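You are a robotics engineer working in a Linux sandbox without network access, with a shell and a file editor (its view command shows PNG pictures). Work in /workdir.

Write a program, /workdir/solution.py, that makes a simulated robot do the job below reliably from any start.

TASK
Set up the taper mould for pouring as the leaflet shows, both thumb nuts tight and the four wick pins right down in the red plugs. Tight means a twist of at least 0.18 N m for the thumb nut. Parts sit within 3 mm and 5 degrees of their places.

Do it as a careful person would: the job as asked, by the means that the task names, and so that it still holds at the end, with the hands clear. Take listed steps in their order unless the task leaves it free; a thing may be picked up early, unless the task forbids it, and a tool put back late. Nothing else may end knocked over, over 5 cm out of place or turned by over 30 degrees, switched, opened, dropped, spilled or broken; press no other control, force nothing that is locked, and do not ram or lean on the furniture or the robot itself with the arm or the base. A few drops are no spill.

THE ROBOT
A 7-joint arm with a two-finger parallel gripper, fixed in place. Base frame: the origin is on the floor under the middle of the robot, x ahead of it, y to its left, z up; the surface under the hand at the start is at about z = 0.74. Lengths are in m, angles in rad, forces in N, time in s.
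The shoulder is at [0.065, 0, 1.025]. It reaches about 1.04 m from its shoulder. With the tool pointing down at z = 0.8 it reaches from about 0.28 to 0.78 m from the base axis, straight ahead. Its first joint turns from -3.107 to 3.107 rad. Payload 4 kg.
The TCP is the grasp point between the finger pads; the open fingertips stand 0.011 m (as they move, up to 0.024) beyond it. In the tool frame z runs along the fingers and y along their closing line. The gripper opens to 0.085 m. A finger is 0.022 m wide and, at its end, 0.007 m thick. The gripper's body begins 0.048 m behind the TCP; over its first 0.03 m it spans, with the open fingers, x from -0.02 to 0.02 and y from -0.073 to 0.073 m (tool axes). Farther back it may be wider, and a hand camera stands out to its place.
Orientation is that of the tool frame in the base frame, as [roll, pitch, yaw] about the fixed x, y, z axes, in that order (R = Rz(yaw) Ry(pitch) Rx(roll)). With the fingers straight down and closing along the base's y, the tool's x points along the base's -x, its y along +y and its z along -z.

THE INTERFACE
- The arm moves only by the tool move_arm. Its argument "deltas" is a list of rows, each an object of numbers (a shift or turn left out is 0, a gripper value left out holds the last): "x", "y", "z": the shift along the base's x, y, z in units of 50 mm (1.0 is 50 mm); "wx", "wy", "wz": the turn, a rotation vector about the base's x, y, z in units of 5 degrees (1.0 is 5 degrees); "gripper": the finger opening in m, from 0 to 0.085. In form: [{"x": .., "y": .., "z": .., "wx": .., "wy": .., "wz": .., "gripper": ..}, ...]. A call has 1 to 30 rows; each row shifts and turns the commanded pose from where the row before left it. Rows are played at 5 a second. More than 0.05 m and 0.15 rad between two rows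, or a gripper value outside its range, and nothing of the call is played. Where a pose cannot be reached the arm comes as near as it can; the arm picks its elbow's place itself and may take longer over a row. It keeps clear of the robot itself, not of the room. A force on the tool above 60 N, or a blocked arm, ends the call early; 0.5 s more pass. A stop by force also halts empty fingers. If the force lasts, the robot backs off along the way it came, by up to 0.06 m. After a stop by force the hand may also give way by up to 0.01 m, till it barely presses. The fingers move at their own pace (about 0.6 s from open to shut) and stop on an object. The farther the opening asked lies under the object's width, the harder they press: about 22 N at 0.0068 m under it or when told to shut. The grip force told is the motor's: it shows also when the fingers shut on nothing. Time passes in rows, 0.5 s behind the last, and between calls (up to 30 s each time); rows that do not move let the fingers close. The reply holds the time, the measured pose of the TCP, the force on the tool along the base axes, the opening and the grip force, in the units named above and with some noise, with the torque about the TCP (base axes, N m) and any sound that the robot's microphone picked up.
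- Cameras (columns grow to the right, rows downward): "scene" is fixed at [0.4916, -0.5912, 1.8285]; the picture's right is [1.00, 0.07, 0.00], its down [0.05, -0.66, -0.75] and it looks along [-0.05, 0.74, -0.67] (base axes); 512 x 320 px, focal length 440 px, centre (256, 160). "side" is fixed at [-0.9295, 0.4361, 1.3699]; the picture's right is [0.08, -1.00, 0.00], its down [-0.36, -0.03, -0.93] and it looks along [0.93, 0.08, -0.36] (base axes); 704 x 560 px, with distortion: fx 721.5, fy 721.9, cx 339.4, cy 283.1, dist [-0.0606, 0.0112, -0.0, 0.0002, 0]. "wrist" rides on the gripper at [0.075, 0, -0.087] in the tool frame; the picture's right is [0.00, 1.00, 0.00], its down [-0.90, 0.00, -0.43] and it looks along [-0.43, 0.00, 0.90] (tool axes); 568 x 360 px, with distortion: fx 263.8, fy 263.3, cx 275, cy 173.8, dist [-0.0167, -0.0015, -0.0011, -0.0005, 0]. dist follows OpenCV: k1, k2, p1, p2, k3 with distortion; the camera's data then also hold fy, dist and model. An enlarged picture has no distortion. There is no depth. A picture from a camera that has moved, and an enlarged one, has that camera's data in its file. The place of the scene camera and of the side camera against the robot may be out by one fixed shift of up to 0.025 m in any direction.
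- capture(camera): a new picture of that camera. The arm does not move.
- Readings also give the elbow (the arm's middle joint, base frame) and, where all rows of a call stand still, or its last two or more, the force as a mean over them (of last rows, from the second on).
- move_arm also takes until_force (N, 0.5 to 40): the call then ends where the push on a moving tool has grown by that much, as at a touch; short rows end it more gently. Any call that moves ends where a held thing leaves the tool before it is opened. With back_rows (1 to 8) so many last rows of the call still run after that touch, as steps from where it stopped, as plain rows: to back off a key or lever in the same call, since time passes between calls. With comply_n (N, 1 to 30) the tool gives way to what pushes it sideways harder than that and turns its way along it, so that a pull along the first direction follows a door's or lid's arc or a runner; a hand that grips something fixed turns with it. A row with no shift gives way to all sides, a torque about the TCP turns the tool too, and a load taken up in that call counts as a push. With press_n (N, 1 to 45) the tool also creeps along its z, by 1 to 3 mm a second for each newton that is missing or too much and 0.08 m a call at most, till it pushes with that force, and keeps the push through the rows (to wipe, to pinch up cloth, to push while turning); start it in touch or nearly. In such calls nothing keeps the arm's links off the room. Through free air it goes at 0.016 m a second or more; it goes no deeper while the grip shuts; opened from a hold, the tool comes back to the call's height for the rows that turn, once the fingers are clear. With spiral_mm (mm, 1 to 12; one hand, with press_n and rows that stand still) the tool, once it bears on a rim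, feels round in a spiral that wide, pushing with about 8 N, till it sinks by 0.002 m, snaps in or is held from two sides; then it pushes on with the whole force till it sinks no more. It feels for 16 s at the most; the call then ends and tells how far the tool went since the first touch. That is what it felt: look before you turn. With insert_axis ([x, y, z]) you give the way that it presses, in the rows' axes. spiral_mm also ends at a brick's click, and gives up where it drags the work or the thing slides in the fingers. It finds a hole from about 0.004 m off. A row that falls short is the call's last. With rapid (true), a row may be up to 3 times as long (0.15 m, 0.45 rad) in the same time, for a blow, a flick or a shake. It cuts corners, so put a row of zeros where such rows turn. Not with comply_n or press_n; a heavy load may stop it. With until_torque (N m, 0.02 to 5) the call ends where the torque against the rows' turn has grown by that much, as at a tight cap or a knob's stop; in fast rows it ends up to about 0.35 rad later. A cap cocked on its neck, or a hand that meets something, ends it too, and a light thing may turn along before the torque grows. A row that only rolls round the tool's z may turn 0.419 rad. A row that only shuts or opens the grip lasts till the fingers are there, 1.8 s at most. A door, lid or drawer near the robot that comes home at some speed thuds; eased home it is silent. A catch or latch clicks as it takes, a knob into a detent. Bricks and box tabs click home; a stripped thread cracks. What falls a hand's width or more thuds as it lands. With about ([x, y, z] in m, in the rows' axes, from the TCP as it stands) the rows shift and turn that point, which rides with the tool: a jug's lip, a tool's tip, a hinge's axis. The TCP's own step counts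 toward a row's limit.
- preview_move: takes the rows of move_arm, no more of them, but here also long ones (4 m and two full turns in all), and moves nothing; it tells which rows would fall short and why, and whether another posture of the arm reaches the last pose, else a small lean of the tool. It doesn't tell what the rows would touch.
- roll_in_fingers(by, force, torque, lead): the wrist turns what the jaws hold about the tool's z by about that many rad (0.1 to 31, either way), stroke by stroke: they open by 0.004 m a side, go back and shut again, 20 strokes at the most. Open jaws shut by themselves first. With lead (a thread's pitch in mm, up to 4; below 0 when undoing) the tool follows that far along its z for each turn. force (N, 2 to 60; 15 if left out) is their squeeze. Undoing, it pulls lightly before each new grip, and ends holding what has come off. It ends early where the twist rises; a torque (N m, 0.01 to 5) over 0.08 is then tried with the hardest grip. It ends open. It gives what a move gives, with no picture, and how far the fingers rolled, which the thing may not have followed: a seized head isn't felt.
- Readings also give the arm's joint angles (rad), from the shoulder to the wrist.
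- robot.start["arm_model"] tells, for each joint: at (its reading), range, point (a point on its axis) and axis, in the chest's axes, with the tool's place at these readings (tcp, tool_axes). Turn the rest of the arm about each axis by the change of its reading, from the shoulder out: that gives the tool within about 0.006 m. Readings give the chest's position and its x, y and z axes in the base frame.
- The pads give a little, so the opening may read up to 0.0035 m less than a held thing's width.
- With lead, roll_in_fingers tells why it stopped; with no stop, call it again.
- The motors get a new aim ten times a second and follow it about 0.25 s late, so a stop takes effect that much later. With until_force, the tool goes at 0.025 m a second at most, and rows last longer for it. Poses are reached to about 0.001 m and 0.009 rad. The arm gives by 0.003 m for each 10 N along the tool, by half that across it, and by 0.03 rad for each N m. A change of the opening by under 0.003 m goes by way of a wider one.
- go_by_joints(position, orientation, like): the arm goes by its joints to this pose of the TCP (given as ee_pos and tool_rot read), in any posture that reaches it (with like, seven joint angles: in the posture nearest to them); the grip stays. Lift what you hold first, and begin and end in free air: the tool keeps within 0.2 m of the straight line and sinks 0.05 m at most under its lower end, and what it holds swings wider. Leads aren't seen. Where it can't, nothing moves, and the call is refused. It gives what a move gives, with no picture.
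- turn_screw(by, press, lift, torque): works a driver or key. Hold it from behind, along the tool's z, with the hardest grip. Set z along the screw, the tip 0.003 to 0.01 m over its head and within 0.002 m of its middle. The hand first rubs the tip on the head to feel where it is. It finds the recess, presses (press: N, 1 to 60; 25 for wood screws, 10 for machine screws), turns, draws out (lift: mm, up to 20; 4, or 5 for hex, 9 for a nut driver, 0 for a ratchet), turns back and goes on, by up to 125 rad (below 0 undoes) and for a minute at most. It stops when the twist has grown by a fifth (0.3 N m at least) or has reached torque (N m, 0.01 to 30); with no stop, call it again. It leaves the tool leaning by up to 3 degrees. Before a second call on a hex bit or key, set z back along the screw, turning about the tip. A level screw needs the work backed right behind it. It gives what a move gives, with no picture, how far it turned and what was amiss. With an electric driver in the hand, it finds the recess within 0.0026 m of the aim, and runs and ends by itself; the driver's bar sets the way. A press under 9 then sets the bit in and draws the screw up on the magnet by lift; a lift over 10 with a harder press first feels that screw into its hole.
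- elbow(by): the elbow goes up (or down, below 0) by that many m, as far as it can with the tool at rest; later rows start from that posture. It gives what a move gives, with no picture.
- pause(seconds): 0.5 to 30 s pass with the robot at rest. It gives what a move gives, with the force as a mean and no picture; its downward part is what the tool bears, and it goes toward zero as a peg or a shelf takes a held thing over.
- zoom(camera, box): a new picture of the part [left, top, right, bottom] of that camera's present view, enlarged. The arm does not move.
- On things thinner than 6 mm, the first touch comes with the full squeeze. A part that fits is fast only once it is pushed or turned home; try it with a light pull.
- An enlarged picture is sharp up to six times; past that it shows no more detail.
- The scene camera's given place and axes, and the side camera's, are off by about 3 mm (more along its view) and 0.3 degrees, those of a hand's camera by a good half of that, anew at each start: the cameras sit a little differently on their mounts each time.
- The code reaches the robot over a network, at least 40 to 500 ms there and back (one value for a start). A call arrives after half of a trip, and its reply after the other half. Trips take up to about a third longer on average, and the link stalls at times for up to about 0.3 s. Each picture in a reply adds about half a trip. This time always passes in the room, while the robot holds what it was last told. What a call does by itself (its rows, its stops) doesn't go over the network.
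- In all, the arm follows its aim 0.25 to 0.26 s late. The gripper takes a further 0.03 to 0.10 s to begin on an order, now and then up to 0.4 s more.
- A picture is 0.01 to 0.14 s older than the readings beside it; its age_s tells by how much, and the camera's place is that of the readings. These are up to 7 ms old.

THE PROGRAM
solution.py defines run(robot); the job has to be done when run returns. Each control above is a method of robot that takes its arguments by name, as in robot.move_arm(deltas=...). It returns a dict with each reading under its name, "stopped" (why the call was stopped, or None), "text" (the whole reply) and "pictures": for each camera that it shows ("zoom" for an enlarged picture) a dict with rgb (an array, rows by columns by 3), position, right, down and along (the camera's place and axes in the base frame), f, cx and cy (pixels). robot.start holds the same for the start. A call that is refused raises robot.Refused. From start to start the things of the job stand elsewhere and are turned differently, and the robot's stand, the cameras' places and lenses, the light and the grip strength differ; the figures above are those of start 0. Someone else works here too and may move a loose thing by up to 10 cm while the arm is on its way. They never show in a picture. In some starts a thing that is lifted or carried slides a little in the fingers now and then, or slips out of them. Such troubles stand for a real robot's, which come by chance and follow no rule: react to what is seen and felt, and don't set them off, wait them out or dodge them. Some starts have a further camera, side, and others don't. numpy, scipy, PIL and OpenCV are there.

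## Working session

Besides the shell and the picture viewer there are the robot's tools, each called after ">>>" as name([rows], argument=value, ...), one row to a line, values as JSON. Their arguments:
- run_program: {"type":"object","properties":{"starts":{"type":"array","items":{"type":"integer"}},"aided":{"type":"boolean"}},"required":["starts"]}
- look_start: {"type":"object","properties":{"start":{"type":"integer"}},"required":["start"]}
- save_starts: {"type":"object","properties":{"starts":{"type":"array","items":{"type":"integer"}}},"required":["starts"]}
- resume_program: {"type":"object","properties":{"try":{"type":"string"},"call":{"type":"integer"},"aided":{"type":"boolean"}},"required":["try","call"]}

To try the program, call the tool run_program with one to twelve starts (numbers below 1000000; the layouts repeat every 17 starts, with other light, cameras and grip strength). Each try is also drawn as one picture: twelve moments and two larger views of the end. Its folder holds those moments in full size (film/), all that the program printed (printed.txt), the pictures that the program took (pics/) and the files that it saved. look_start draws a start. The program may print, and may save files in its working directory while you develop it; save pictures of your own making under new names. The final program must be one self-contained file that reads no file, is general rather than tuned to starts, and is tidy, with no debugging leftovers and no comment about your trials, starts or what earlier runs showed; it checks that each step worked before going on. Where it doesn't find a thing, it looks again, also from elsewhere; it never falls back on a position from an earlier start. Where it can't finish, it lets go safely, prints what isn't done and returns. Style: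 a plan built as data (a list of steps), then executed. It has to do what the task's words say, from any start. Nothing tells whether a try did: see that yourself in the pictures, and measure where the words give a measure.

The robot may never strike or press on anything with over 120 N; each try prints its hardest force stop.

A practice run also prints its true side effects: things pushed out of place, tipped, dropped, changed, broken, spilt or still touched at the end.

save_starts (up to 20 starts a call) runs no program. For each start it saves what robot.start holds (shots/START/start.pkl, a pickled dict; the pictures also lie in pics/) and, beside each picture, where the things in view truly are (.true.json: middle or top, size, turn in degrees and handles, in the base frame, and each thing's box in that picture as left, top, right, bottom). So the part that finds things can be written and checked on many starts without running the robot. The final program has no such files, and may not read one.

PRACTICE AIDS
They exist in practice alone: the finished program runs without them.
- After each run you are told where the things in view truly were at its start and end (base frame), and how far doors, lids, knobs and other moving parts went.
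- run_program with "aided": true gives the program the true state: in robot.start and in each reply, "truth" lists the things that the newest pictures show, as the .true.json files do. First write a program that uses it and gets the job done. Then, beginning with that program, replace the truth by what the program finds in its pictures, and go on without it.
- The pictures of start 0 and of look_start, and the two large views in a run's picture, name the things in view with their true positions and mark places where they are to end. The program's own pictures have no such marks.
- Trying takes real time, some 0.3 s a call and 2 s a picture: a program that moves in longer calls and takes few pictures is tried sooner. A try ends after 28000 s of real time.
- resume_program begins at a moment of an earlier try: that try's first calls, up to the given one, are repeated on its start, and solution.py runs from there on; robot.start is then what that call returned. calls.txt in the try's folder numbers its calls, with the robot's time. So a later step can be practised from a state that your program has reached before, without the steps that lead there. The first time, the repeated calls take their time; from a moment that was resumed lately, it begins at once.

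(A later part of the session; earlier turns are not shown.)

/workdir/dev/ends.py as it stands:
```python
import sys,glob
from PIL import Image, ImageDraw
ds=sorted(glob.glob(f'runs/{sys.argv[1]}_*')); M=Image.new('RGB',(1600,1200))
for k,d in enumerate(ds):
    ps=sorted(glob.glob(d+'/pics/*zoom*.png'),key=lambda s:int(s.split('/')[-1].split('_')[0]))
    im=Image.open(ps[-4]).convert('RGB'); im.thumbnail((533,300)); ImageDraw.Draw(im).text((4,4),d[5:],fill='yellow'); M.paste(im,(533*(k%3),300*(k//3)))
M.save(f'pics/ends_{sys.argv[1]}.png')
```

View /workdir/pics/guide_186.png

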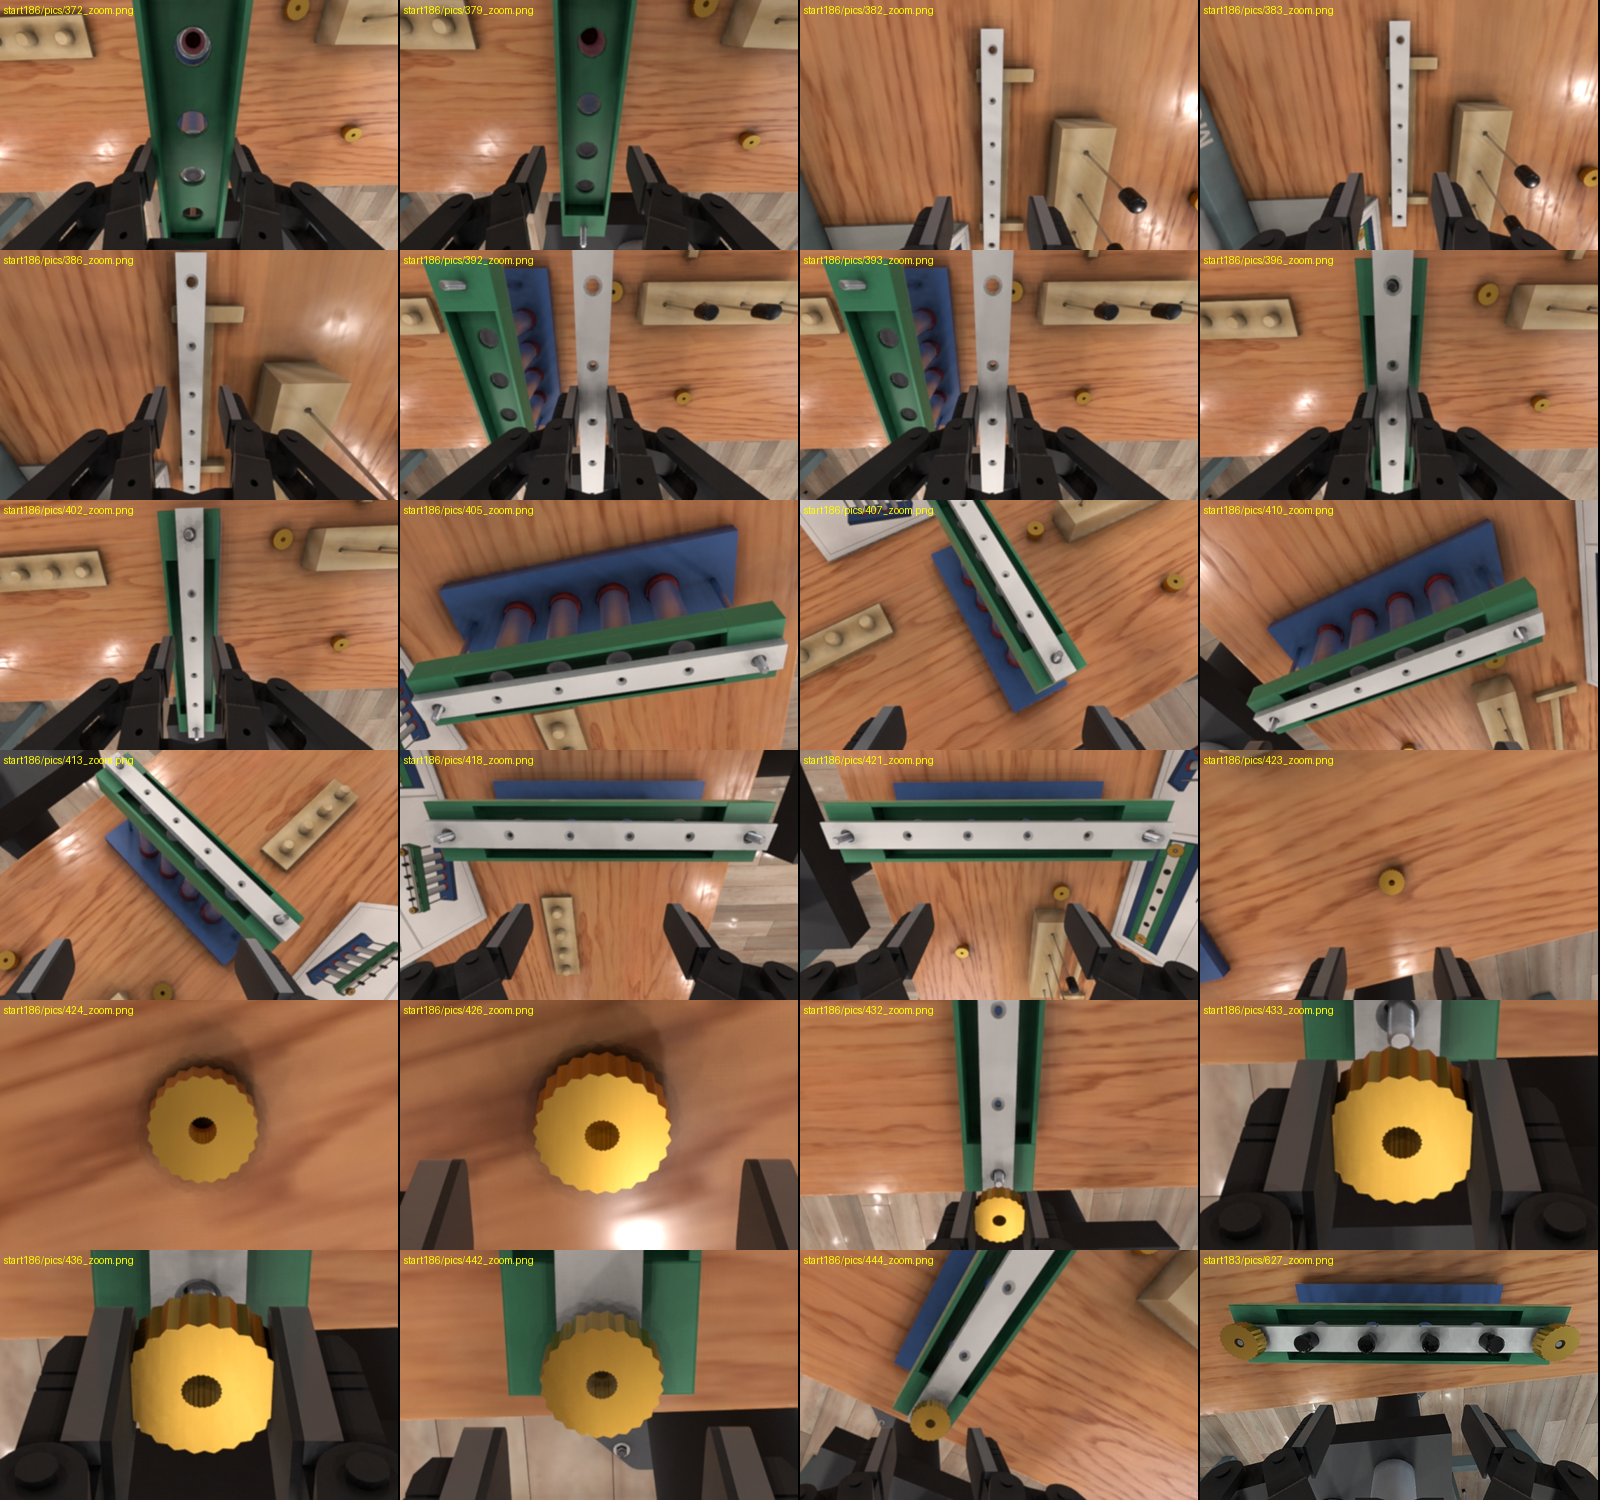

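>>> run_program(starts=[194,195,196,197,199,50021,77777,123456,424242,654321,987654,31337])

```text
start 194: the program ran to its end; ended at 1703 s after 540 calls; force stops 0; side effects: none; picture: runs/043_start194/film.png
truly, at the start (base frame, m): mould base middle [0.487, 0.417, 0.817], turned -45.0 degrees; tip plug middle [0.074, 0.575, 0.752], turned 14.0 degrees; tip plug middle [0.13, 0.381, 0.752], turned -60.0 degrees; tip plug middle [0.238, 0.351, 0.752], turned -52.0 degrees; tip plug middle [0.283, 0.277, 0.752], turned -123.0 degrees; mould tube middle [0.376, 0.402, 0.785], turned -52.0 degrees; mould tube middle [0.299, 0.339, 0.785], turned 12.0 degrees; mould tube middle [0.425, 0.314, 0.785], turned -72.0 degrees; mould tube middle [0.284, 0.461, 0.785], turned -81.0 degrees; pouring head middle [0.338, 0.765, 0.752], turned 92.0 degrees; pin guide middle [0.737, 0.242, 0.756], turned -46.0 degrees; wick pin middle [0.605, 0.245, 0.812], turned -43.0 degrees; wick pin middle [0.641, 0.211, 0.812], turned -43.0 degrees; wick pin middle [0.675, 0.176, 0.812], turned -43.0 degrees; wick pin middle [0.712, 0.142, 0.812], turned -43.0 degrees; thumb nut middle [0.479, 0.261, 0.747], turned -57.0 degrees
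truly, at the end (base frame, m): mould base middle [0.484, 0.415, 0.817], turned -43.0 degrees; tip plug middle [0.534, 0.367, 0.764], turned -71.0 degrees; tip plug middle [0.501, 0.399, 0.764], turned -99.0 degrees; tip plug middle [0.434, 0.462, 0.764], turned 8.0 degrees; tip plug middle [0.468, 0.43, 0.764], turned -68.0 degrees; mould tube middle [0.501, 0.398, 0.811], turned -40.0 degrees; mould tube middle [0.468, 0.431, 0.811], turned 32.0 degrees; mould tube middle [0.534, 0.367, 0.811], turned -92.0 degrees; mould tube middle [0.434, 0.462, 0.811], turned -19.0 degrees; pouring head middle [0.484, 0.414, 0.862], turned -43.0 degrees; pin guide middle [0.485, 0.414, 0.878], turned -43.0 degrees; wick pin middle [0.502, 0.398, 0.832], turned -17.0 degrees; wick pin middle [0.535, 0.366, 0.832], turned -3.0 degrees; wick pin middle [0.435, 0.462, 0.832], turned -8.0 degrees; wick pin middle [0.468, 0.43, 0.832], turned -16.0 degrees; thumb nut middle [0.401, 0.494, 0.888], turned -55.0 degrees
pouring head on the tubes: the head does not sit as it should

start 195: the program ran to its end; ended at 1651 s after 579 calls; force stops 0; side effects: none; picture: runs/043_start195/film.png
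truly, at the start (base frame, m): mould base middle [0.446, 0.046, 0.817], turned -174.0 degrees; tip plug middle [0.355, 0.333, 0.752], turned -92.0 degrees; tip plug middle [0.415, 0.231, 0.752], turned -64.0 degrees; tip plug middle [0.471, 0.274, 0.752], turned 81.0 degrees; tip plug middle [0.383, 0.159, 0.752], turned 58.0 degrees; mould tube middle [0.471, 0.151, 0.785], turned -97.0 degrees; mould tube middle [0.728, 0.245, 0.785], turned 72.0 degrees; mould tube middle [0.572, 0.243, 0.795], turned -79.0 degrees; mould tube middle [0.413, 0.282, 0.785], turned -78.0 degrees; pouring head middle [0.633, 0.296, 0.752], turned -89.0 degrees; pin guide middle [0.637, -0.327, 0.756], turned -90.0 degrees; wick pin middle [0.545, -0.113, 0.812], turned -90.0 degrees; wick pin middle [0.545, -0.163, 0.812], turned -90.0 degrees; wick pin middle [0.543, -0.212, 0.812], turned -90.0 degrees; wick pin middle [0.542, -0.262, 0.812], turned -90.0 degrees; thumb nut middle [0.373, -0.172, 0.747], turned 26.0 degrees
truly, at the end (base frame, m): mould base middle [0.446, 0.046, 0.817], turned -174.0 degrees; tip plug middle [0.377, 0.039, 0.764], turned -45.0 degrees; tip plug middle [0.514, 0.053, 0.764], turned 47.0 degrees; tip plug middle [0.469, 0.048, 0.764], turned 87.0 degrees; tip plug middle [0.423, 0.044, 0.764], turned 35.0 degrees; mould tube middle [0.377, 0.039, 0.811], turned -97.0 degrees; mould tube middle [0.514, 0.053, 0.811], turned -81.0 degrees; mould tube middle [0.422, 0.044, 0.811], turned -95.0 degrees; mould tube middle [0.468, 0.048, 0.811], turned -116.0 degrees; pouring head middle [0.446, 0.047, 0.862], turned -174.0 degrees; pin guide middle [0.446, 0.047, 0.878], turned 6.0 degrees; wick pin middle [0.469, 0.049, 0.832], turned -75.0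 degrees; wick pin middle [0.515, 0.054, 0.832], turned -94.0 degrees; wick pin middle [0.377, 0.04, 0.832], turned -32.0 degrees; wick pin middle [0.423, 0.044, 0.832], turned -42.0 degrees; thumb nut middle [0.332, 0.034, 0.889], turned 11.0 degrees

start 196: the program ran to its end; ended at 1616 s after 606 calls; force stops 0; side effects: none; picture: runs/043_start196/film.png
truly, at the start (base frame, m): mould base middle [0.379, 0.314, 0.817], turned 7.0 degrees; tip plug middle [0.046, 0.643, 0.752], turned 152.0 degrees; tip plug middle [0.1, 0.541, 0.752], turned 110.0 degrees; tip plug middle [0.213, 0.554, 0.752], turned -139.0 degrees; tip plug middle [0.227, 0.418, 0.752], turned 10.0 degrees; mould tube middle [0.473, 0.507, 0.785], turned 138.0 degrees; mould tube middle [0.266, 0.754, 0.785], turned -26.0 degrees; mould tube middle [0.347, 0.491, 0.785], turned 133.0 degrees; mould tube middle [0.258, 0.461, 0.785], turned 138.0 degrees; pouring head middle [0.365, 0.744, 0.752], turned -136.0 degrees; pin guide middle [0.711, 0.28, 0.756], turned -45.0 degrees; wick pin middle [0.574, 0.285, 0.812], turned -44.0 degrees; wick pin middle [0.61, 0.25, 0.812], turned -44.0 degrees; wick pin middle [0.644, 0.215, 0.812], turned -44.0 degrees; wick pin middle [0.68, 0.181, 0.812], turned -44.0 degrees; thumb nut middle [0.467, 0.183, 0.747], turned -73.0 degrees
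truly, at the end (base frame, m): mould base middle [0.379, 0.314, 0.817], turned 7.0 degrees; tip plug middle [0.401, 0.316, 0.764], turned 113.0 degrees; tip plug middle [0.355, 0.31, 0.764], turned 95.0 degrees; tip plug middle [0.31, 0.305, 0.764], turned -144.0 degrees; tip plug middle [0.447, 0.322, 0.764], turned 44.0 degrees; mould tube middle [0.355, 0.311, 0.811], turned 143.0 degrees; mould tube middle [0.447, 0.323, 0.811], turned -47.0 degrees; mould tube middle [0.311, 0.305, 0.811], turned 87.0 degrees; mould tube middle [0.401, 0.316, 0.811], turned 113.0 degrees; pouring head middle [0.379, 0.313, 0.862], turned -173.0 degrees; pin guide middle [0.379, 0.314, 0.878], turned 7.0 degrees; wick pin middle [0.402, 0.317, 0.832], turned -38.0 degrees; wick pin middle [0.448, 0.323, 0.832], turned -55.0 degrees; wick pin middle [0.311, 0.305, 0.832], turned -41.0 degrees; wick pin middle [0.356, 0.311, 0.832], turned -46.0 degrees; thumb nut middle [0.493, 0.328, 0.888], turned 123.0 degrees

start 197: the program ran to its end; ended at 1552 s after 566 calls; force stops 0; side effects: none; picture: runs/043_start197/film.png
truly, at the start (base frame, m): mould base middle [0.45, -0.158, 0.817], turned -178.0 degrees; tip plug middle [0.473, 0.348, 0.752], turned 154.0 degrees; tip plug middle [0.495, 0.283, 0.752], turned -8.0 degrees; tip plug middle [0.427, 0.157, 0.752], turned -81.0 degrees; tip plug middle [0.438, 0.033, 0.752], turned -155.0 degrees; mould tube middle [0.53, 0.033, 0.785], turned -40.0 degrees; mould tube middle [0.349, -0.017, 0.785], turned 69.0 degrees; mould tube middle [0.623, 0.005, 0.785], turned -101.0 degrees; mould tube middle [0.709, 0.225, 0.785], turned -4.0 degrees; pouring head middle [0.627, 0.242, 0.752],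 turned -92.0 degrees; pin guide middle [0.651, -0.39, 0.756], turned -92.0 degrees; wick pin middle [0.539, -0.279, 0.812], turned -83.0 degrees; wick pin middle [0.545, -0.329, 0.812], turned -83.0 degrees; wick pin middle [0.549, -0.377, 0.812], turned -83.0 degrees; wick pin middle [0.554, -0.427, 0.812], turned -83.0 degrees; thumb nut middle [0.428, -0.293, 0.747], turned -75.0 degrees
truly, at the end (base frame, m): mould base middle [0.45, -0.158, 0.817], turned -178.0 degrees; tip plug middle [0.519, -0.155, 0.764], turned 92.0 degrees; tip plug middle [0.427, -0.159, 0.764], turned -55.0 degrees; tip plug middle [0.381, -0.16, 0.764], turned -123.0 degrees; tip plug middle [0.472, -0.156, 0.764], turned 178.0 degrees; mould tube middle [0.519, -0.155, 0.811], turned -60.0 degrees; mould tube middle [0.472, -0.156, 0.811], turned 59.0 degrees; mould tube middle [0.38, -0.16, 0.811], turned -139.0 degrees; mould tube middle [0.427, -0.159, 0.811], turned -44.0 degrees; pouring head middle [0.45, -0.157, 0.862], turned -178.0 degrees; pin guide middle [0.45, -0.158, 0.878], turned 2.0 degrees; wick pin middle [0.427, -0.159, 0.832], turned -44.0 degrees; wick pin middle [0.519, -0.155, 0.832], turned -60.0 degrees; wick pin middle [0.381, -0.16, 0.832], turned -50.0 degrees; wick pin middle [0.473, -0.157, 0.832], turned -59.0 degrees; thumb nut middle [0.335, -0.162, 0.889], turned -114.0 degrees

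start 199: the program ran to its end; ended at 1417 s after 524 calls; force stops 0; side effects: none; picture: runs/043_start199/film.png
truly, at the start (base frame, m): mould base middle [0.511, 0.103, 0.817], turned -91.0 degrees; tip plug middle [0.41, 0.482, 0.752], turned 80.0 degrees; tip plug middle [0.37, 0.306, 0.752], turned -31.0 degrees; tip plug middle [0.477, 0.373, 0.752], turned 171.0 degrees; tip plug middle [0.486, 0.318, 0.752], turned -79.0 degrees; mould tube middle [0.562, 0.541, 0.785], turned -28.0 degrees; mould tube middle [0.345, 0.199, 0.785], turned -12.0 degrees; mould tube middle [0.425, 0.101, 0.785], turned -102.0 degrees; mould tube middle [0.373, 0.134, 0.785], turned -113.0 degrees; pouring head middle [0.717, 0.469, 0.752], turned -138.0 degrees; pin guide middle [0.651, -0.205, 0.756], turned -90.0 degrees; wick pin middle [0.556, -0.082, 0.812], turned -88.0 degrees; wick pin middle [0.558, -0.131, 0.812], turned -88.0 degrees; wick pin middle [0.558, -0.18, 0.812], turned -88.0 degrees; wick pin middle [0.56, -0.23, 0.812], turned -88.0 degrees; thumb nut middle [0.436, -0.073, 0.747], turned 153.0 degrees
truly, at the end (base frame, m): mould base middle [0.511, 0.102, 0.817], turned -91.0 degrees; tip plug middle [0.512, 0.171, 0.764], turned 88.0 degrees; tip plug middle [0.511, 0.079, 0.764], turned -63.0 degrees; tip plug middle [0.512, 0.125, 0.764], turned 155.0 degrees; tip plug middle [0.51, 0.033, 0.764], turned -59.0 degrees; mould tube middle [0.513, 0.171, 0.811], turned -34.0 degrees; mould tube middle [0.51, 0.033, 0.811], turned 6.0 degrees; mould tube middle [0.512, 0.125, 0.811], turned -72.0 degrees; mould tube middle [0.511, 0.079, 0.811], turned -123.0 degrees; pouring head middle [0.511, 0.102, 0.862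], turned -91.0 degrees; pin guide middle [0.511, 0.103, 0.878], turned 89.0 degrees; wick pin middle [0.511, 0.079, 0.832], turned -84.0 degrees; wick pin middle [0.512, 0.172, 0.832], turned -64.0 degrees; wick pin middle [0.51, 0.034, 0.832], turned -55.0 degrees; wick pin middle [0.512, 0.126, 0.832], turned -49.0 degrees; thumb nut middle [0.513, 0.217, 0.888], turned 94.0 degrees

start 50021: the program ran to its end; ended at 1551 s after 586 calls; force stops 0; side effects: none; picture: runs/043_start50021/film.png
truly, at the start (base frame, m): mould base middle [0.487, 0.417, 0.817], turned -45.0 degrees; tip plug middle [0.074, 0.575, 0.752], turned 14.0 degrees; tip plug middle [0.13, 0.381, 0.752], turned -60.0 degrees; tip plug middle [0.238, 0.351, 0.752], turned -52.0 degrees; tip plug middle [0.283, 0.277, 0.752], turned -123.0 degrees; mould tube middle [0.376, 0.401, 0.785], turned -52.0 degrees; mould tube middle [0.299, 0.339, 0.785], turned 12.0 degrees; mould tube middle [0.425, 0.314, 0.785], turned -72.0 degrees; mould tube middle [0.284, 0.461, 0.785], turned -81.0 degrees; pouring head middle [0.338, 0.765, 0.752], turned 91.0 degrees; pin guide middle [0.737, 0.242, 0.756], turned -46.0 degrees; wick pin middle [0.605, 0.245, 0.812], turned -43.0 degrees; wick pin middle [0.641, 0.211, 0.812], turned -43.0 degrees; wick pin middle [0.675, 0.176, 0.812], turned -43.0 degrees; wick pin middle [0.712, 0.142, 0.812], turned -43.0 degrees; thumb nut middle [0.479, 0.261, 0.747], turned -57.0 degrees
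truly, at the end (base frame, m): mould base middle [0.487, 0.417, 0.817], turned -45.0 degrees; tip plug middle [0.47, 0.433, 0.764], turned 22.0 degrees; tip plug middle [0.504, 0.401, 0.764], turned -81.0 degrees; tip plug middle [0.438, 0.466, 0.764], turned 18.0 degrees; tip plug middle [0.537, 0.369, 0.764], turned -160.0 degrees; mould tube middle [0.47, 0.433, 0.811], turned 29.0 degrees; mould tube middle [0.504, 0.401, 0.811], turned -7.0 degrees; mould tube middle [0.537, 0.369, 0.811], turned -90.0 degrees; mould tube middle [0.438, 0.466, 0.811], turned 3.0 degrees; pouring head middle [0.487, 0.417, 0.862], turned -45.0 degrees; pin guide middle [0.486, 0.417, 0.878], turned -45.0 degrees; wick pin middle [0.47, 0.433, 0.832], turned -14.0 degrees; wick pin middle [0.503, 0.401, 0.832], turned -3.0 degrees; wick pin middle [0.437, 0.466, 0.832], turned -10.0 degrees; wick pin middle [0.536, 0.369, 0.832], turned -18.0 degrees; thumb nut middle [0.569, 0.337, 0.889], turned -166.0 degrees
plug 1 in its socket: the plug has left the fingers
pin guide on the head: the guide has left the fingers

start 77777: the program ran to its end; ended at 1440 s after 567 calls; force stops 0; side effects: none; picture: runs/043_start77777/film.png
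truly, at the start (base frame, m): mould base middle [0.571, 0.151, 0.817], turned -104.0 degrees; tip plug middle [0.418, 0.489, 0.752], turned 166.0 degrees; tip plug middle [0.371, 0.435, 0.752], turned 149.0 degrees; tip plug middle [0.434, 0.359, 0.752], turned -54.0 degrees; tip plug middle [0.342, 0.234, 0.752], turned -37.0 degrees; mould tube middle [0.335, 0.374, 0.785], turned 28.0 degrees; mould tube middle [0.557, 0.34, 0.795], turned -83.0 degrees; mould tube middle [0.631, 0.48, 0.785], turned -124.0 degrees; mould tube middle [0.452, 0.125, 0.785], turned -14.0 degrees; pouring head middle [0.592, 0.6, 0.752], turned 175.0 degrees; pin guide middle [0.647, -0.152, 0.756], turned -90.0 degrees; wick pin middle [0.544, -0.066, 0.812], turned -83.0 degrees; wick pin middle [0.55, -0.116, 0.812], turned -83.0 degrees; wick pin middle [0.554, -0.165, 0.812], turned -83.0 degrees; wick pin middle [0.56, -0.214, 0.812], turned -83.0 degrees; thumb nut middle [0.479, -0.019, 0.747], turned -98.0 degrees
truly, at the end (base frame, m): mould base middle [0.571, 0.151, 0.817], turned -104.0 degrees; tip plug middle [0.587, 0.218, 0.764], turned 163.0 degrees; tip plug middle [0.565, 0.129, 0.764], turned 96.0 degrees; tip plug middle [0.554, 0.085, 0.764], turned -49.0 degrees; tip plug middle [0.576, 0.173, 0.764], turned -14.0 degrees; mould tube middle [0.554, 0.085, 0.811], turned -7.0 degrees; mould tube middle [0.565, 0.13, 0.811], turned -104.0 degrees; mould tube middle [0.587, 0.218, 0.811], turned -121.0 degrees; mould tube middle [0.576, 0.173, 0.811], turned 4.0 degrees; pouring head middle [0.57, 0.152, 0.862], turned -104.0 degrees; pin guide middle [0.571, 0.151, 0.878], turned 76.0 degrees; wick pin middle [0.587, 0.218, 0.832], turned -112.0 degrees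; wick pin middle [0.554, 0.084, 0.832], turned -81.0 degrees; wick pin middle [0.577, 0.173, 0.832], turned -60.0 degrees; wick pin middle [0.565, 0.129, 0.832], turned -62.0 degrees; thumb nut middle [0.598, 0.263, 0.888], turned -67.0 degrees

start 123456: the program ran to its end; ended at 1629 s after 610 calls; force stops 0; side effects: none; picture: runs/043_start123456/film.png
truly, at the start (base frame, m): mould base middle [0.571, 0.151, 0.817], turned -104.0 degrees; tip plug middle [0.418, 0.489, 0.752], turned 166.0 degrees; tip plug middle [0.371, 0.435, 0.752], turned 149.0 degrees; tip plug middle [0.434, 0.359, 0.752], turned -54.0 degrees; tip plug middle [0.342, 0.234, 0.752], turned -37.0 degrees; mould tube middle [0.335, 0.374, 0.785], turned 28.0 degrees; mould tube middle [0.557, 0.34, 0.795], turned -83.0 degrees; mould tube middle [0.631, 0.48, 0.785], turned -124.0 degrees; mould tube middle [0.452, 0.125, 0.785], turned -14.0 degrees; pouring head middle [0.592, 0.6, 0.752], turned 175.0 degrees; pin guide middle [0.647, -0.152, 0.756], turned -90.0 degrees; wick pin middle [0.544, -0.066, 0.812], turned -83.0 degrees; wick pin middle [0.55, -0.116, 0.812], turned -83.0 degrees; wick pin middle [0.554, -0.165, 0.812], turned -83.0 degrees; wick pin middle [0.56, -0.214, 0.812], turned -83.0 degrees; thumb nut middle [0.479, -0.019, 0.747], turned -98.0 degrees
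truly, at the end (base frame, m): mould base middle [0.571, 0.151, 0.817], turned -104.0 degrees; tip plug middle [0.587, 0.218, 0.764], turned 161.0 degrees; tip plug middle [0.565, 0.129, 0.764], turned 112.0 degrees; tip plug middle [0.555, 0.084, 0.764], turned -54.0 degrees; tip plug middle [0.576, 0.174, 0.764], turned -34.0 degrees; mould tube middle [0.554, 0.084, 0.811], turned -5.0 degrees; mould tube middle [0.575, 0.173, 0.811], turned -94.0 degrees; mould tube middle [0.586, 0.219, 0.811], turned -116.0 degrees; mould tube middle [0.566, 0.129, 0.811], turned -25.0 degrees; pouring head middle [0.571, 0.151, 0.862], turned -104.0 degrees; pin guide middle [0.57, 0.152, 0.878], turned 76.0 degrees; wick pin middle [0.576, 0.174, 0.832], turned -114.0 degrees; wick pin middle [0.587, 0.218, 0.832], turned -74.0 degrees; wick pin middle [0.554, 0.084, 0.832], turned -59.0 degrees; wick pin middle [0.565, 0.13, 0.832], turned -74.0 degrees; thumb nut middle [0.544, 0.04, 0.889], turned -45.0 degrees

start 424242: the program ran to its end; ended at 1577 s after 650 calls; force stops 0; side effects: none; picture: runs/043_start424242/film.png
truly, at the start (base frame, m): mould base middle [0.487, 0.417, 0.817], turned -45.0 degrees; tip plug middle [0.074, 0.575, 0.752], turned 14.0 degrees; tip plug middle [0.13, 0.381, 0.752], turned -60.0 degrees; tip plug middle [0.238, 0.351, 0.752], turned -52.0 degrees; tip plug middle [0.283, 0.277, 0.752], turned -123.0 degrees; mould tube middle [0.376, 0.401, 0.785], turned -52.0 degrees; mould tube middle [0.299, 0.339, 0.785], turned 12.0 degrees; mould tube middle [0.425, 0.314, 0.785], turned -72.0 degrees; mould tube middle [0.284, 0.461, 0.785], turned -81.0 degrees; pouring head middle [0.338, 0.765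, 0.752], turned 91.0 degrees; pin guide middle [0.737, 0.242, 0.756], turned -46.0 degrees; wick pin middle [0.605, 0.245, 0.812], turned -43.0 degrees; wick pin middle [0.641, 0.211, 0.812], turned -43.0 degrees; wick pin middle [0.675, 0.176, 0.812], turned -43.0 degrees; wick pin middle [0.712, 0.142, 0.812], turned -43.0 degrees; thumb nut middle [0.479, 0.261, 0.747], turned -57.0 degrees
truly, at the end (base frame, m): mould base middle [0.486, 0.416, 0.817], turned -44.0 degrees; tip plug middle [0.536, 0.368, 0.764], turned -46.0 degrees; tip plug middle [0.502, 0.401, 0.764], turned -96.0 degrees; tip plug middle [0.436, 0.464, 0.764], turned 6.0 degrees; tip plug middle [0.47, 0.432, 0.764], turned -68.0 degrees; mould tube middle [0.536, 0.368, 0.811], turned -120.0 degrees; mould tube middle [0.502, 0.401, 0.811], turned -7.0 degrees; mould tube middle [0.436, 0.464, 0.811], turned 41.0 degrees; mould tube middle [0.47, 0.432, 0.811], turned -24.0 degrees; pouring head middle [0.486, 0.416, 0.862], turned -44.0 degrees; pin guide middle [0.486, 0.416, 0.878], turned -44.0 degrees; wick pin middle [0.502, 0.4, 0.832], turned -3.0 degrees; wick pin middle [0.437, 0.464, 0.832], turned -17.0 degrees; wick pin middle [0.535, 0.368, 0.832], turned 1.0 degrees; wick pin middle [0.47, 0.432, 0.832], turned 2.0 degrees; thumb nut middle [0.568, 0.336, 0.889], turned -154.0 degrees
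plug 1 in its socket: the plug has left the fingers
thumb nut 1 on its stud: the nut is not as it was seen

start 654321: the program ran to its end; ended at 1525 s after 622 calls; force stops 0; side effects: none; picture: runs/043_start654321/film.png
truly, at the start (base frame, m): mould base middle [0.446, 0.046, 0.817], turned -174.0 degrees; tip plug middle [0.355, 0.333, 0.752], turned -92.0 degrees; tip plug middle [0.415, 0.231, 0.752], turned -64.0 degrees; tip plug middle [0.471, 0.274, 0.752], turned 81.0 degrees; tip plug middle [0.383, 0.159, 0.752], turned 58.0 degrees; mould tube middle [0.471, 0.151, 0.785], turned -97.0 degrees; mould tube middle [0.728, 0.245, 0.785], turned 72.0 degrees; mould tube middle [0.572, 0.243, 0.795], turned -79.0 degrees; mould tube middle [0.413, 0.282, 0.785], turned -78.0 degrees; pouring head middle [0.633, 0.296, 0.752], turned -89.0 degrees; pin guide middle [0.637, -0.327, 0.756], turned -90.0 degrees; wick pin middle [0.545, -0.113, 0.812], turned -90.0 degrees; wick pin middle [0.545, -0.163, 0.812], turned -90.0 degrees; wick pin middle [0.543, -0.212, 0.812], turned -90.0 degrees; wick pin middle [0.542, -0.262, 0.812], turned -90.0 degrees; thumb nut middle [0.373, -0.172, 0.747], turned 26.0 degrees
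truly, at the end (base frame, m): mould base middle [0.446, 0.046, 0.817], turned -174.0 degrees; tip plug middle [0.378, 0.039, 0.764], turned -69.0 degrees; tip plug middle [0.515, 0.054, 0.764], turned 48.0 degrees; tip plug middle [0.469, 0.049, 0.764], turned 87.0 degrees; tip plug middle [0.423, 0.044, 0.764], turned 37.0 degrees; mould tube middle [0.423, 0.044, 0.811], turned -105.0 degrees; mould tube middle [0.514, 0.054, 0.811], turned -78.0 degrees; mould tube middle [0.469, 0.049, 0.811], turned -88.0 degrees; mould tube middle [0.377, 0.039, 0.811], turned -137.0 degrees; pouring head middle [0.446, 0.047, 0.862], turned -174.0 degrees; pin guide middle [0.446, 0.047, 0.878], turned 6.0 degrees; wick pin middle [0.424, 0.045, 0.832], turned -58.0 degrees; wick pin middle [0.378, 0.039, 0.832], turned -75.0 degrees; wick pin middle [0.515, 0.054, 0.832], turned -41.0 degrees; wick pin middle [0.469, 0.05, 0.832], turned -58.0 degrees; thumb nut middle [0.332, 0.034, 0.889], turned -3.0 degrees
plug 3 in its socket: the plug is not as it was seen

start 987654: the program ran to its end; ended at 1944 s after 705 calls; force stops 0; side effects: none; picture: runs/043_start987654/film.png
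truly, at the start (base frame, m): mould base middle [0.492, 0.159, 0.817], turned 25.0 degrees; tip plug middle [0.578, 0.549, 0.752], turned -8.0 degrees; tip plug middle [0.399, 0.386, 0.752], turned -100.0 degrees; tip plug middle [0.463, 0.429, 0.752], turned -110.0 degrees; tip plug middle [0.479, 0.347, 0.752], turned -8.0 degrees; mould tube middle [0.343, 0.404, 0.785], turned 53.0 degrees; mould tube middle [0.437, 0.548, 0.785], turned 124.0 degrees; mould tube middle [0.556, 0.488, 0.795], turned 68.0 degrees; mould tube middle [0.609, 0.432, 0.775], turned 29.0 degrees; pouring head middle [0.638, 0.445, 0.752], turned -88.0 degrees; pin guide middle [0.651, -0.155, 0.756], turned -90.0 degrees; wick pin middle [0.565, -0.059, 0.812], turned -95.0 degrees; wick pin middle [0.56, -0.109, 0.812], turned -95.0 degrees; wick pin middle [0.553, -0.157, 0.812], turned -95.0 degrees; wick pin middle [0.548, -0.207, 0.812], turned -95.0 degrees; thumb nut middle [0.349, 0.016, 0.747], turned -93.0 degrees
truly, at the end (base frame, m): mould base middle [0.492, 0.159, 0.817], turned 25.0 degrees; tip plug middle [0.554, 0.189, 0.764], turned 63.0 degrees; tip plug middle [0.43, 0.129, 0.764], turned -135.0 degrees; tip plug middle [0.471, 0.149, 0.764], turned -137.0 degrees; tip plug middle [0.512, 0.169, 0.764], turned -60.0 degrees; mould tube middle [0.512, 0.169, 0.811], turned 12.0 degrees; mould tube middle [0.553, 0.189, 0.811], turned -21.0 degrees; mould tube middle [0.47, 0.149, 0.811], turned 69.0 degrees; mould tube middle [0.429, 0.129, 0.811], turned -59.0 degrees; pouring head middle [0.492, 0.159, 0.862], turned -155.0 degrees; pin guide middle [0.492, 0.159, 0.877], turned 25.0 degrees; wick pin middle [0.512, 0.17, 0.832], turned -91.0 degrees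; wick pin middle [0.471, 0.149, 0.832], turned -57.0 degrees; wick pin middle [0.429, 0.13, 0.832], turned -22.0 degrees; wick pin middle [0.554, 0.189, 0.832], turned -11.0 degrees; thumb nut middle [0.596, 0.208, 0.888], turned 102.0 degrees
tube 1 on its plug: the tube has left the fingers

start 31337: the program ran to its end; ended at 1672 s after 596 calls; force stops 0; side effects: none; picture: runs/043_start31337/film.png
truly, at the start (base frame, m): mould base middle [0.478, -0.075, 0.817], turned 14.0 degrees; tip plug middle [0.51, 0.46, 0.752], turned 57.0 degrees; tip plug middle [0.337, 0.279, 0.752], turned -122.0 degrees; tip plug middle [0.581, 0.129, 0.752], turned -147.0 degrees; tip plug middle [0.525, 0.053, 0.752], turned -164.0 degrees; mould tube middle [0.764, 0.303, 0.785], turned 77.0 degrees; mould tube middle [0.345, 0.4, 0.785], turned -29.0 degrees; mould tube middle [0.477, 0.332, 0.785], turned 56.0 degrees; mould tube middle [0.437, 0.092, 0.785], turned -162.0 degrees; pouring head middle [0.641, 0.264, 0.752], turned -90.0 degrees; pin guide middle [0.646, -0.321, 0.756], turned -91.0 degrees; wick pin middle [0.558, -0.209, 0.812], turned -91.0 degrees; wick pin middle [0.557, -0.259, 0.812], turned -91.0 degrees; wick pin middle [0.553, -0.308, 0.812], turned -91.0 degrees; wick pin middle [0.552, -0.358, 0.812], turned -91.0 degrees; thumb nut middle [0.467, -0.254, 0.747], turned -89.0 degrees
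truly, at the end (base frame, m): mould base middle [0.478, -0.075, 0.817], turned 14.0 degrees; tip plug middle [0.456, -0.08, 0.764], turned -1.0 degrees; tip plug middle [0.411, -0.092, 0.764], turned -175.0 degrees; tip plug middle [0.545, -0.058, 0.764], turned -151.0 degrees; tip plug middle [0.501, -0.069, 0.764], turned -168.0 degrees; mould tube middle [0.545, -0.058, 0.811], turned 74.0 degrees; mould tube middle [0.455, -0.08, 0.811], turned -108.0 degrees; mould tube middle [0.411, -0.092, 0.811], turned -42.0 degrees; mould tube middle [0.5, -0.069, 0.811], turned -175.0 degrees; pouring head middle [0.478, -0.075, 0.862], turned -166.0 degrees; pin guide middle [0.478, -0.074, 0.878], turned 14.0 degrees; wick pin middle [0.5, -0.068, 0.832], turned -32.0 degrees; wick pin middle [0.545, -0.057, 0.832], turned -49.0 degrees; wick pin middle [0.411, -0.091, 0.832], turned -31.0 degrees; wick pin middle [0.456, -0.08, 0.832], turned -48.0 degrees; thumb nut middle [0.367, -0.103, 0.889], turned -97.0 degrees
```

```bash
cd /workdir && python3 dev/ends.py 043; ls -la pics/ends_043.png; ls; ls tries 2>/dev/null | tail -30; wc -l solution.py; md5sum solution.py
```

```text
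-rw-r--r-- 1 agent agent 2478480 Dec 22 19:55 pics/ends_043.png
dev
pics
runs
shots
solution.py
src
start0
2123 solution.py
76a7f411abc2c81fa4671e80bd507738  solution.py
```

View /workdir/pics/ends_043.png

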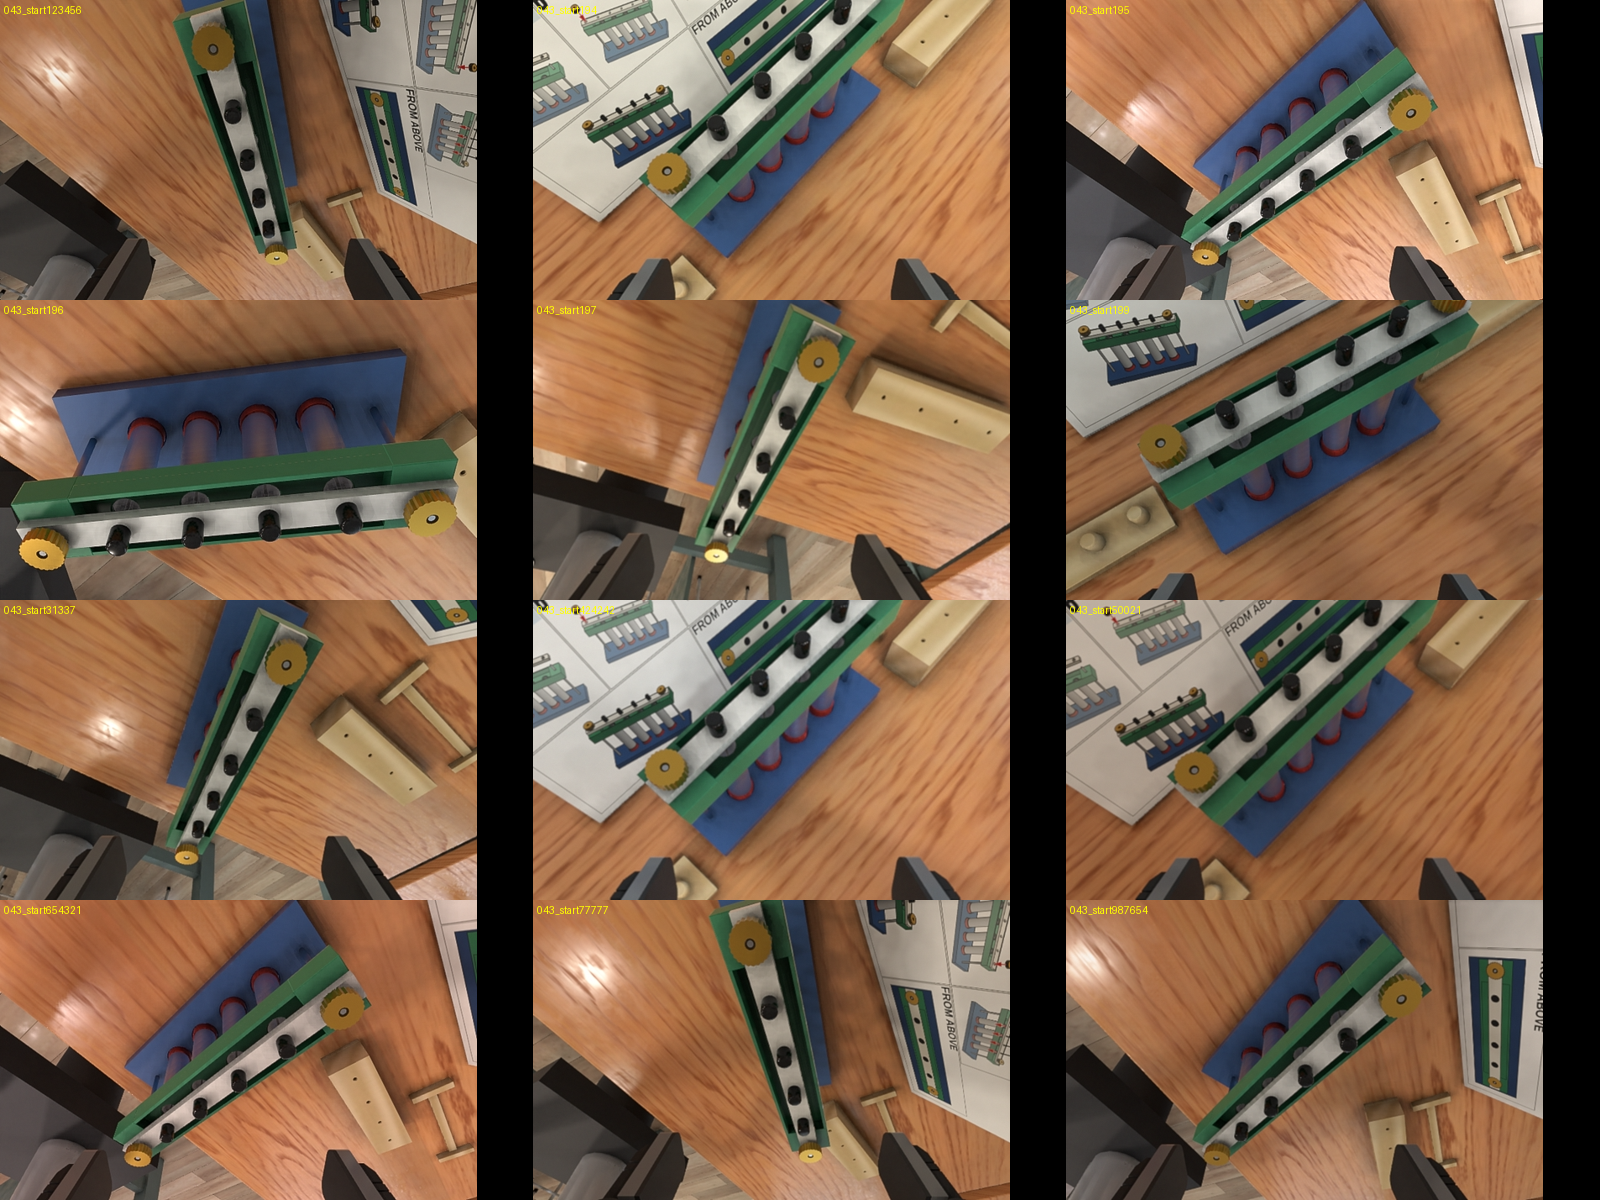

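```bash
cd /workdir && ls runs | tail -30; d=$(ls -d runs/*043*194* 2>/dev/null | head -1); echo $d; ls $d; cat $d/printed.txt; grep -n "print(\|open(\|truth\|imwrite\|\.save" solution.py
```

```text
041_start182
041_start2000
041_start2003
041_start2040
041_start2054
041_start2119
042_start181
042_start183
042_start184
042_start185
042_start186
042_start187
042_start188
042_start189
042_start190
042_start191
042_start192
042_start193
043_start123456
043_start194
043_start195
043_start196
043_start197
043_start199
043_start31337
043_start424242
043_start50021
043_start654321
043_start77777
043_start987654
runs/043_start194
calls.txt
film
film.png
pics
printed.txt
solution.py
pouring head on the tubes: the head does not sit as it should
2105:            print(f"{step.words}: {setback}")
2116:        print(f"Stopping: {reason}")
2120:        print(f"While leaving: {reason}")
2123:            print(f"Not done: {step.words}")
```

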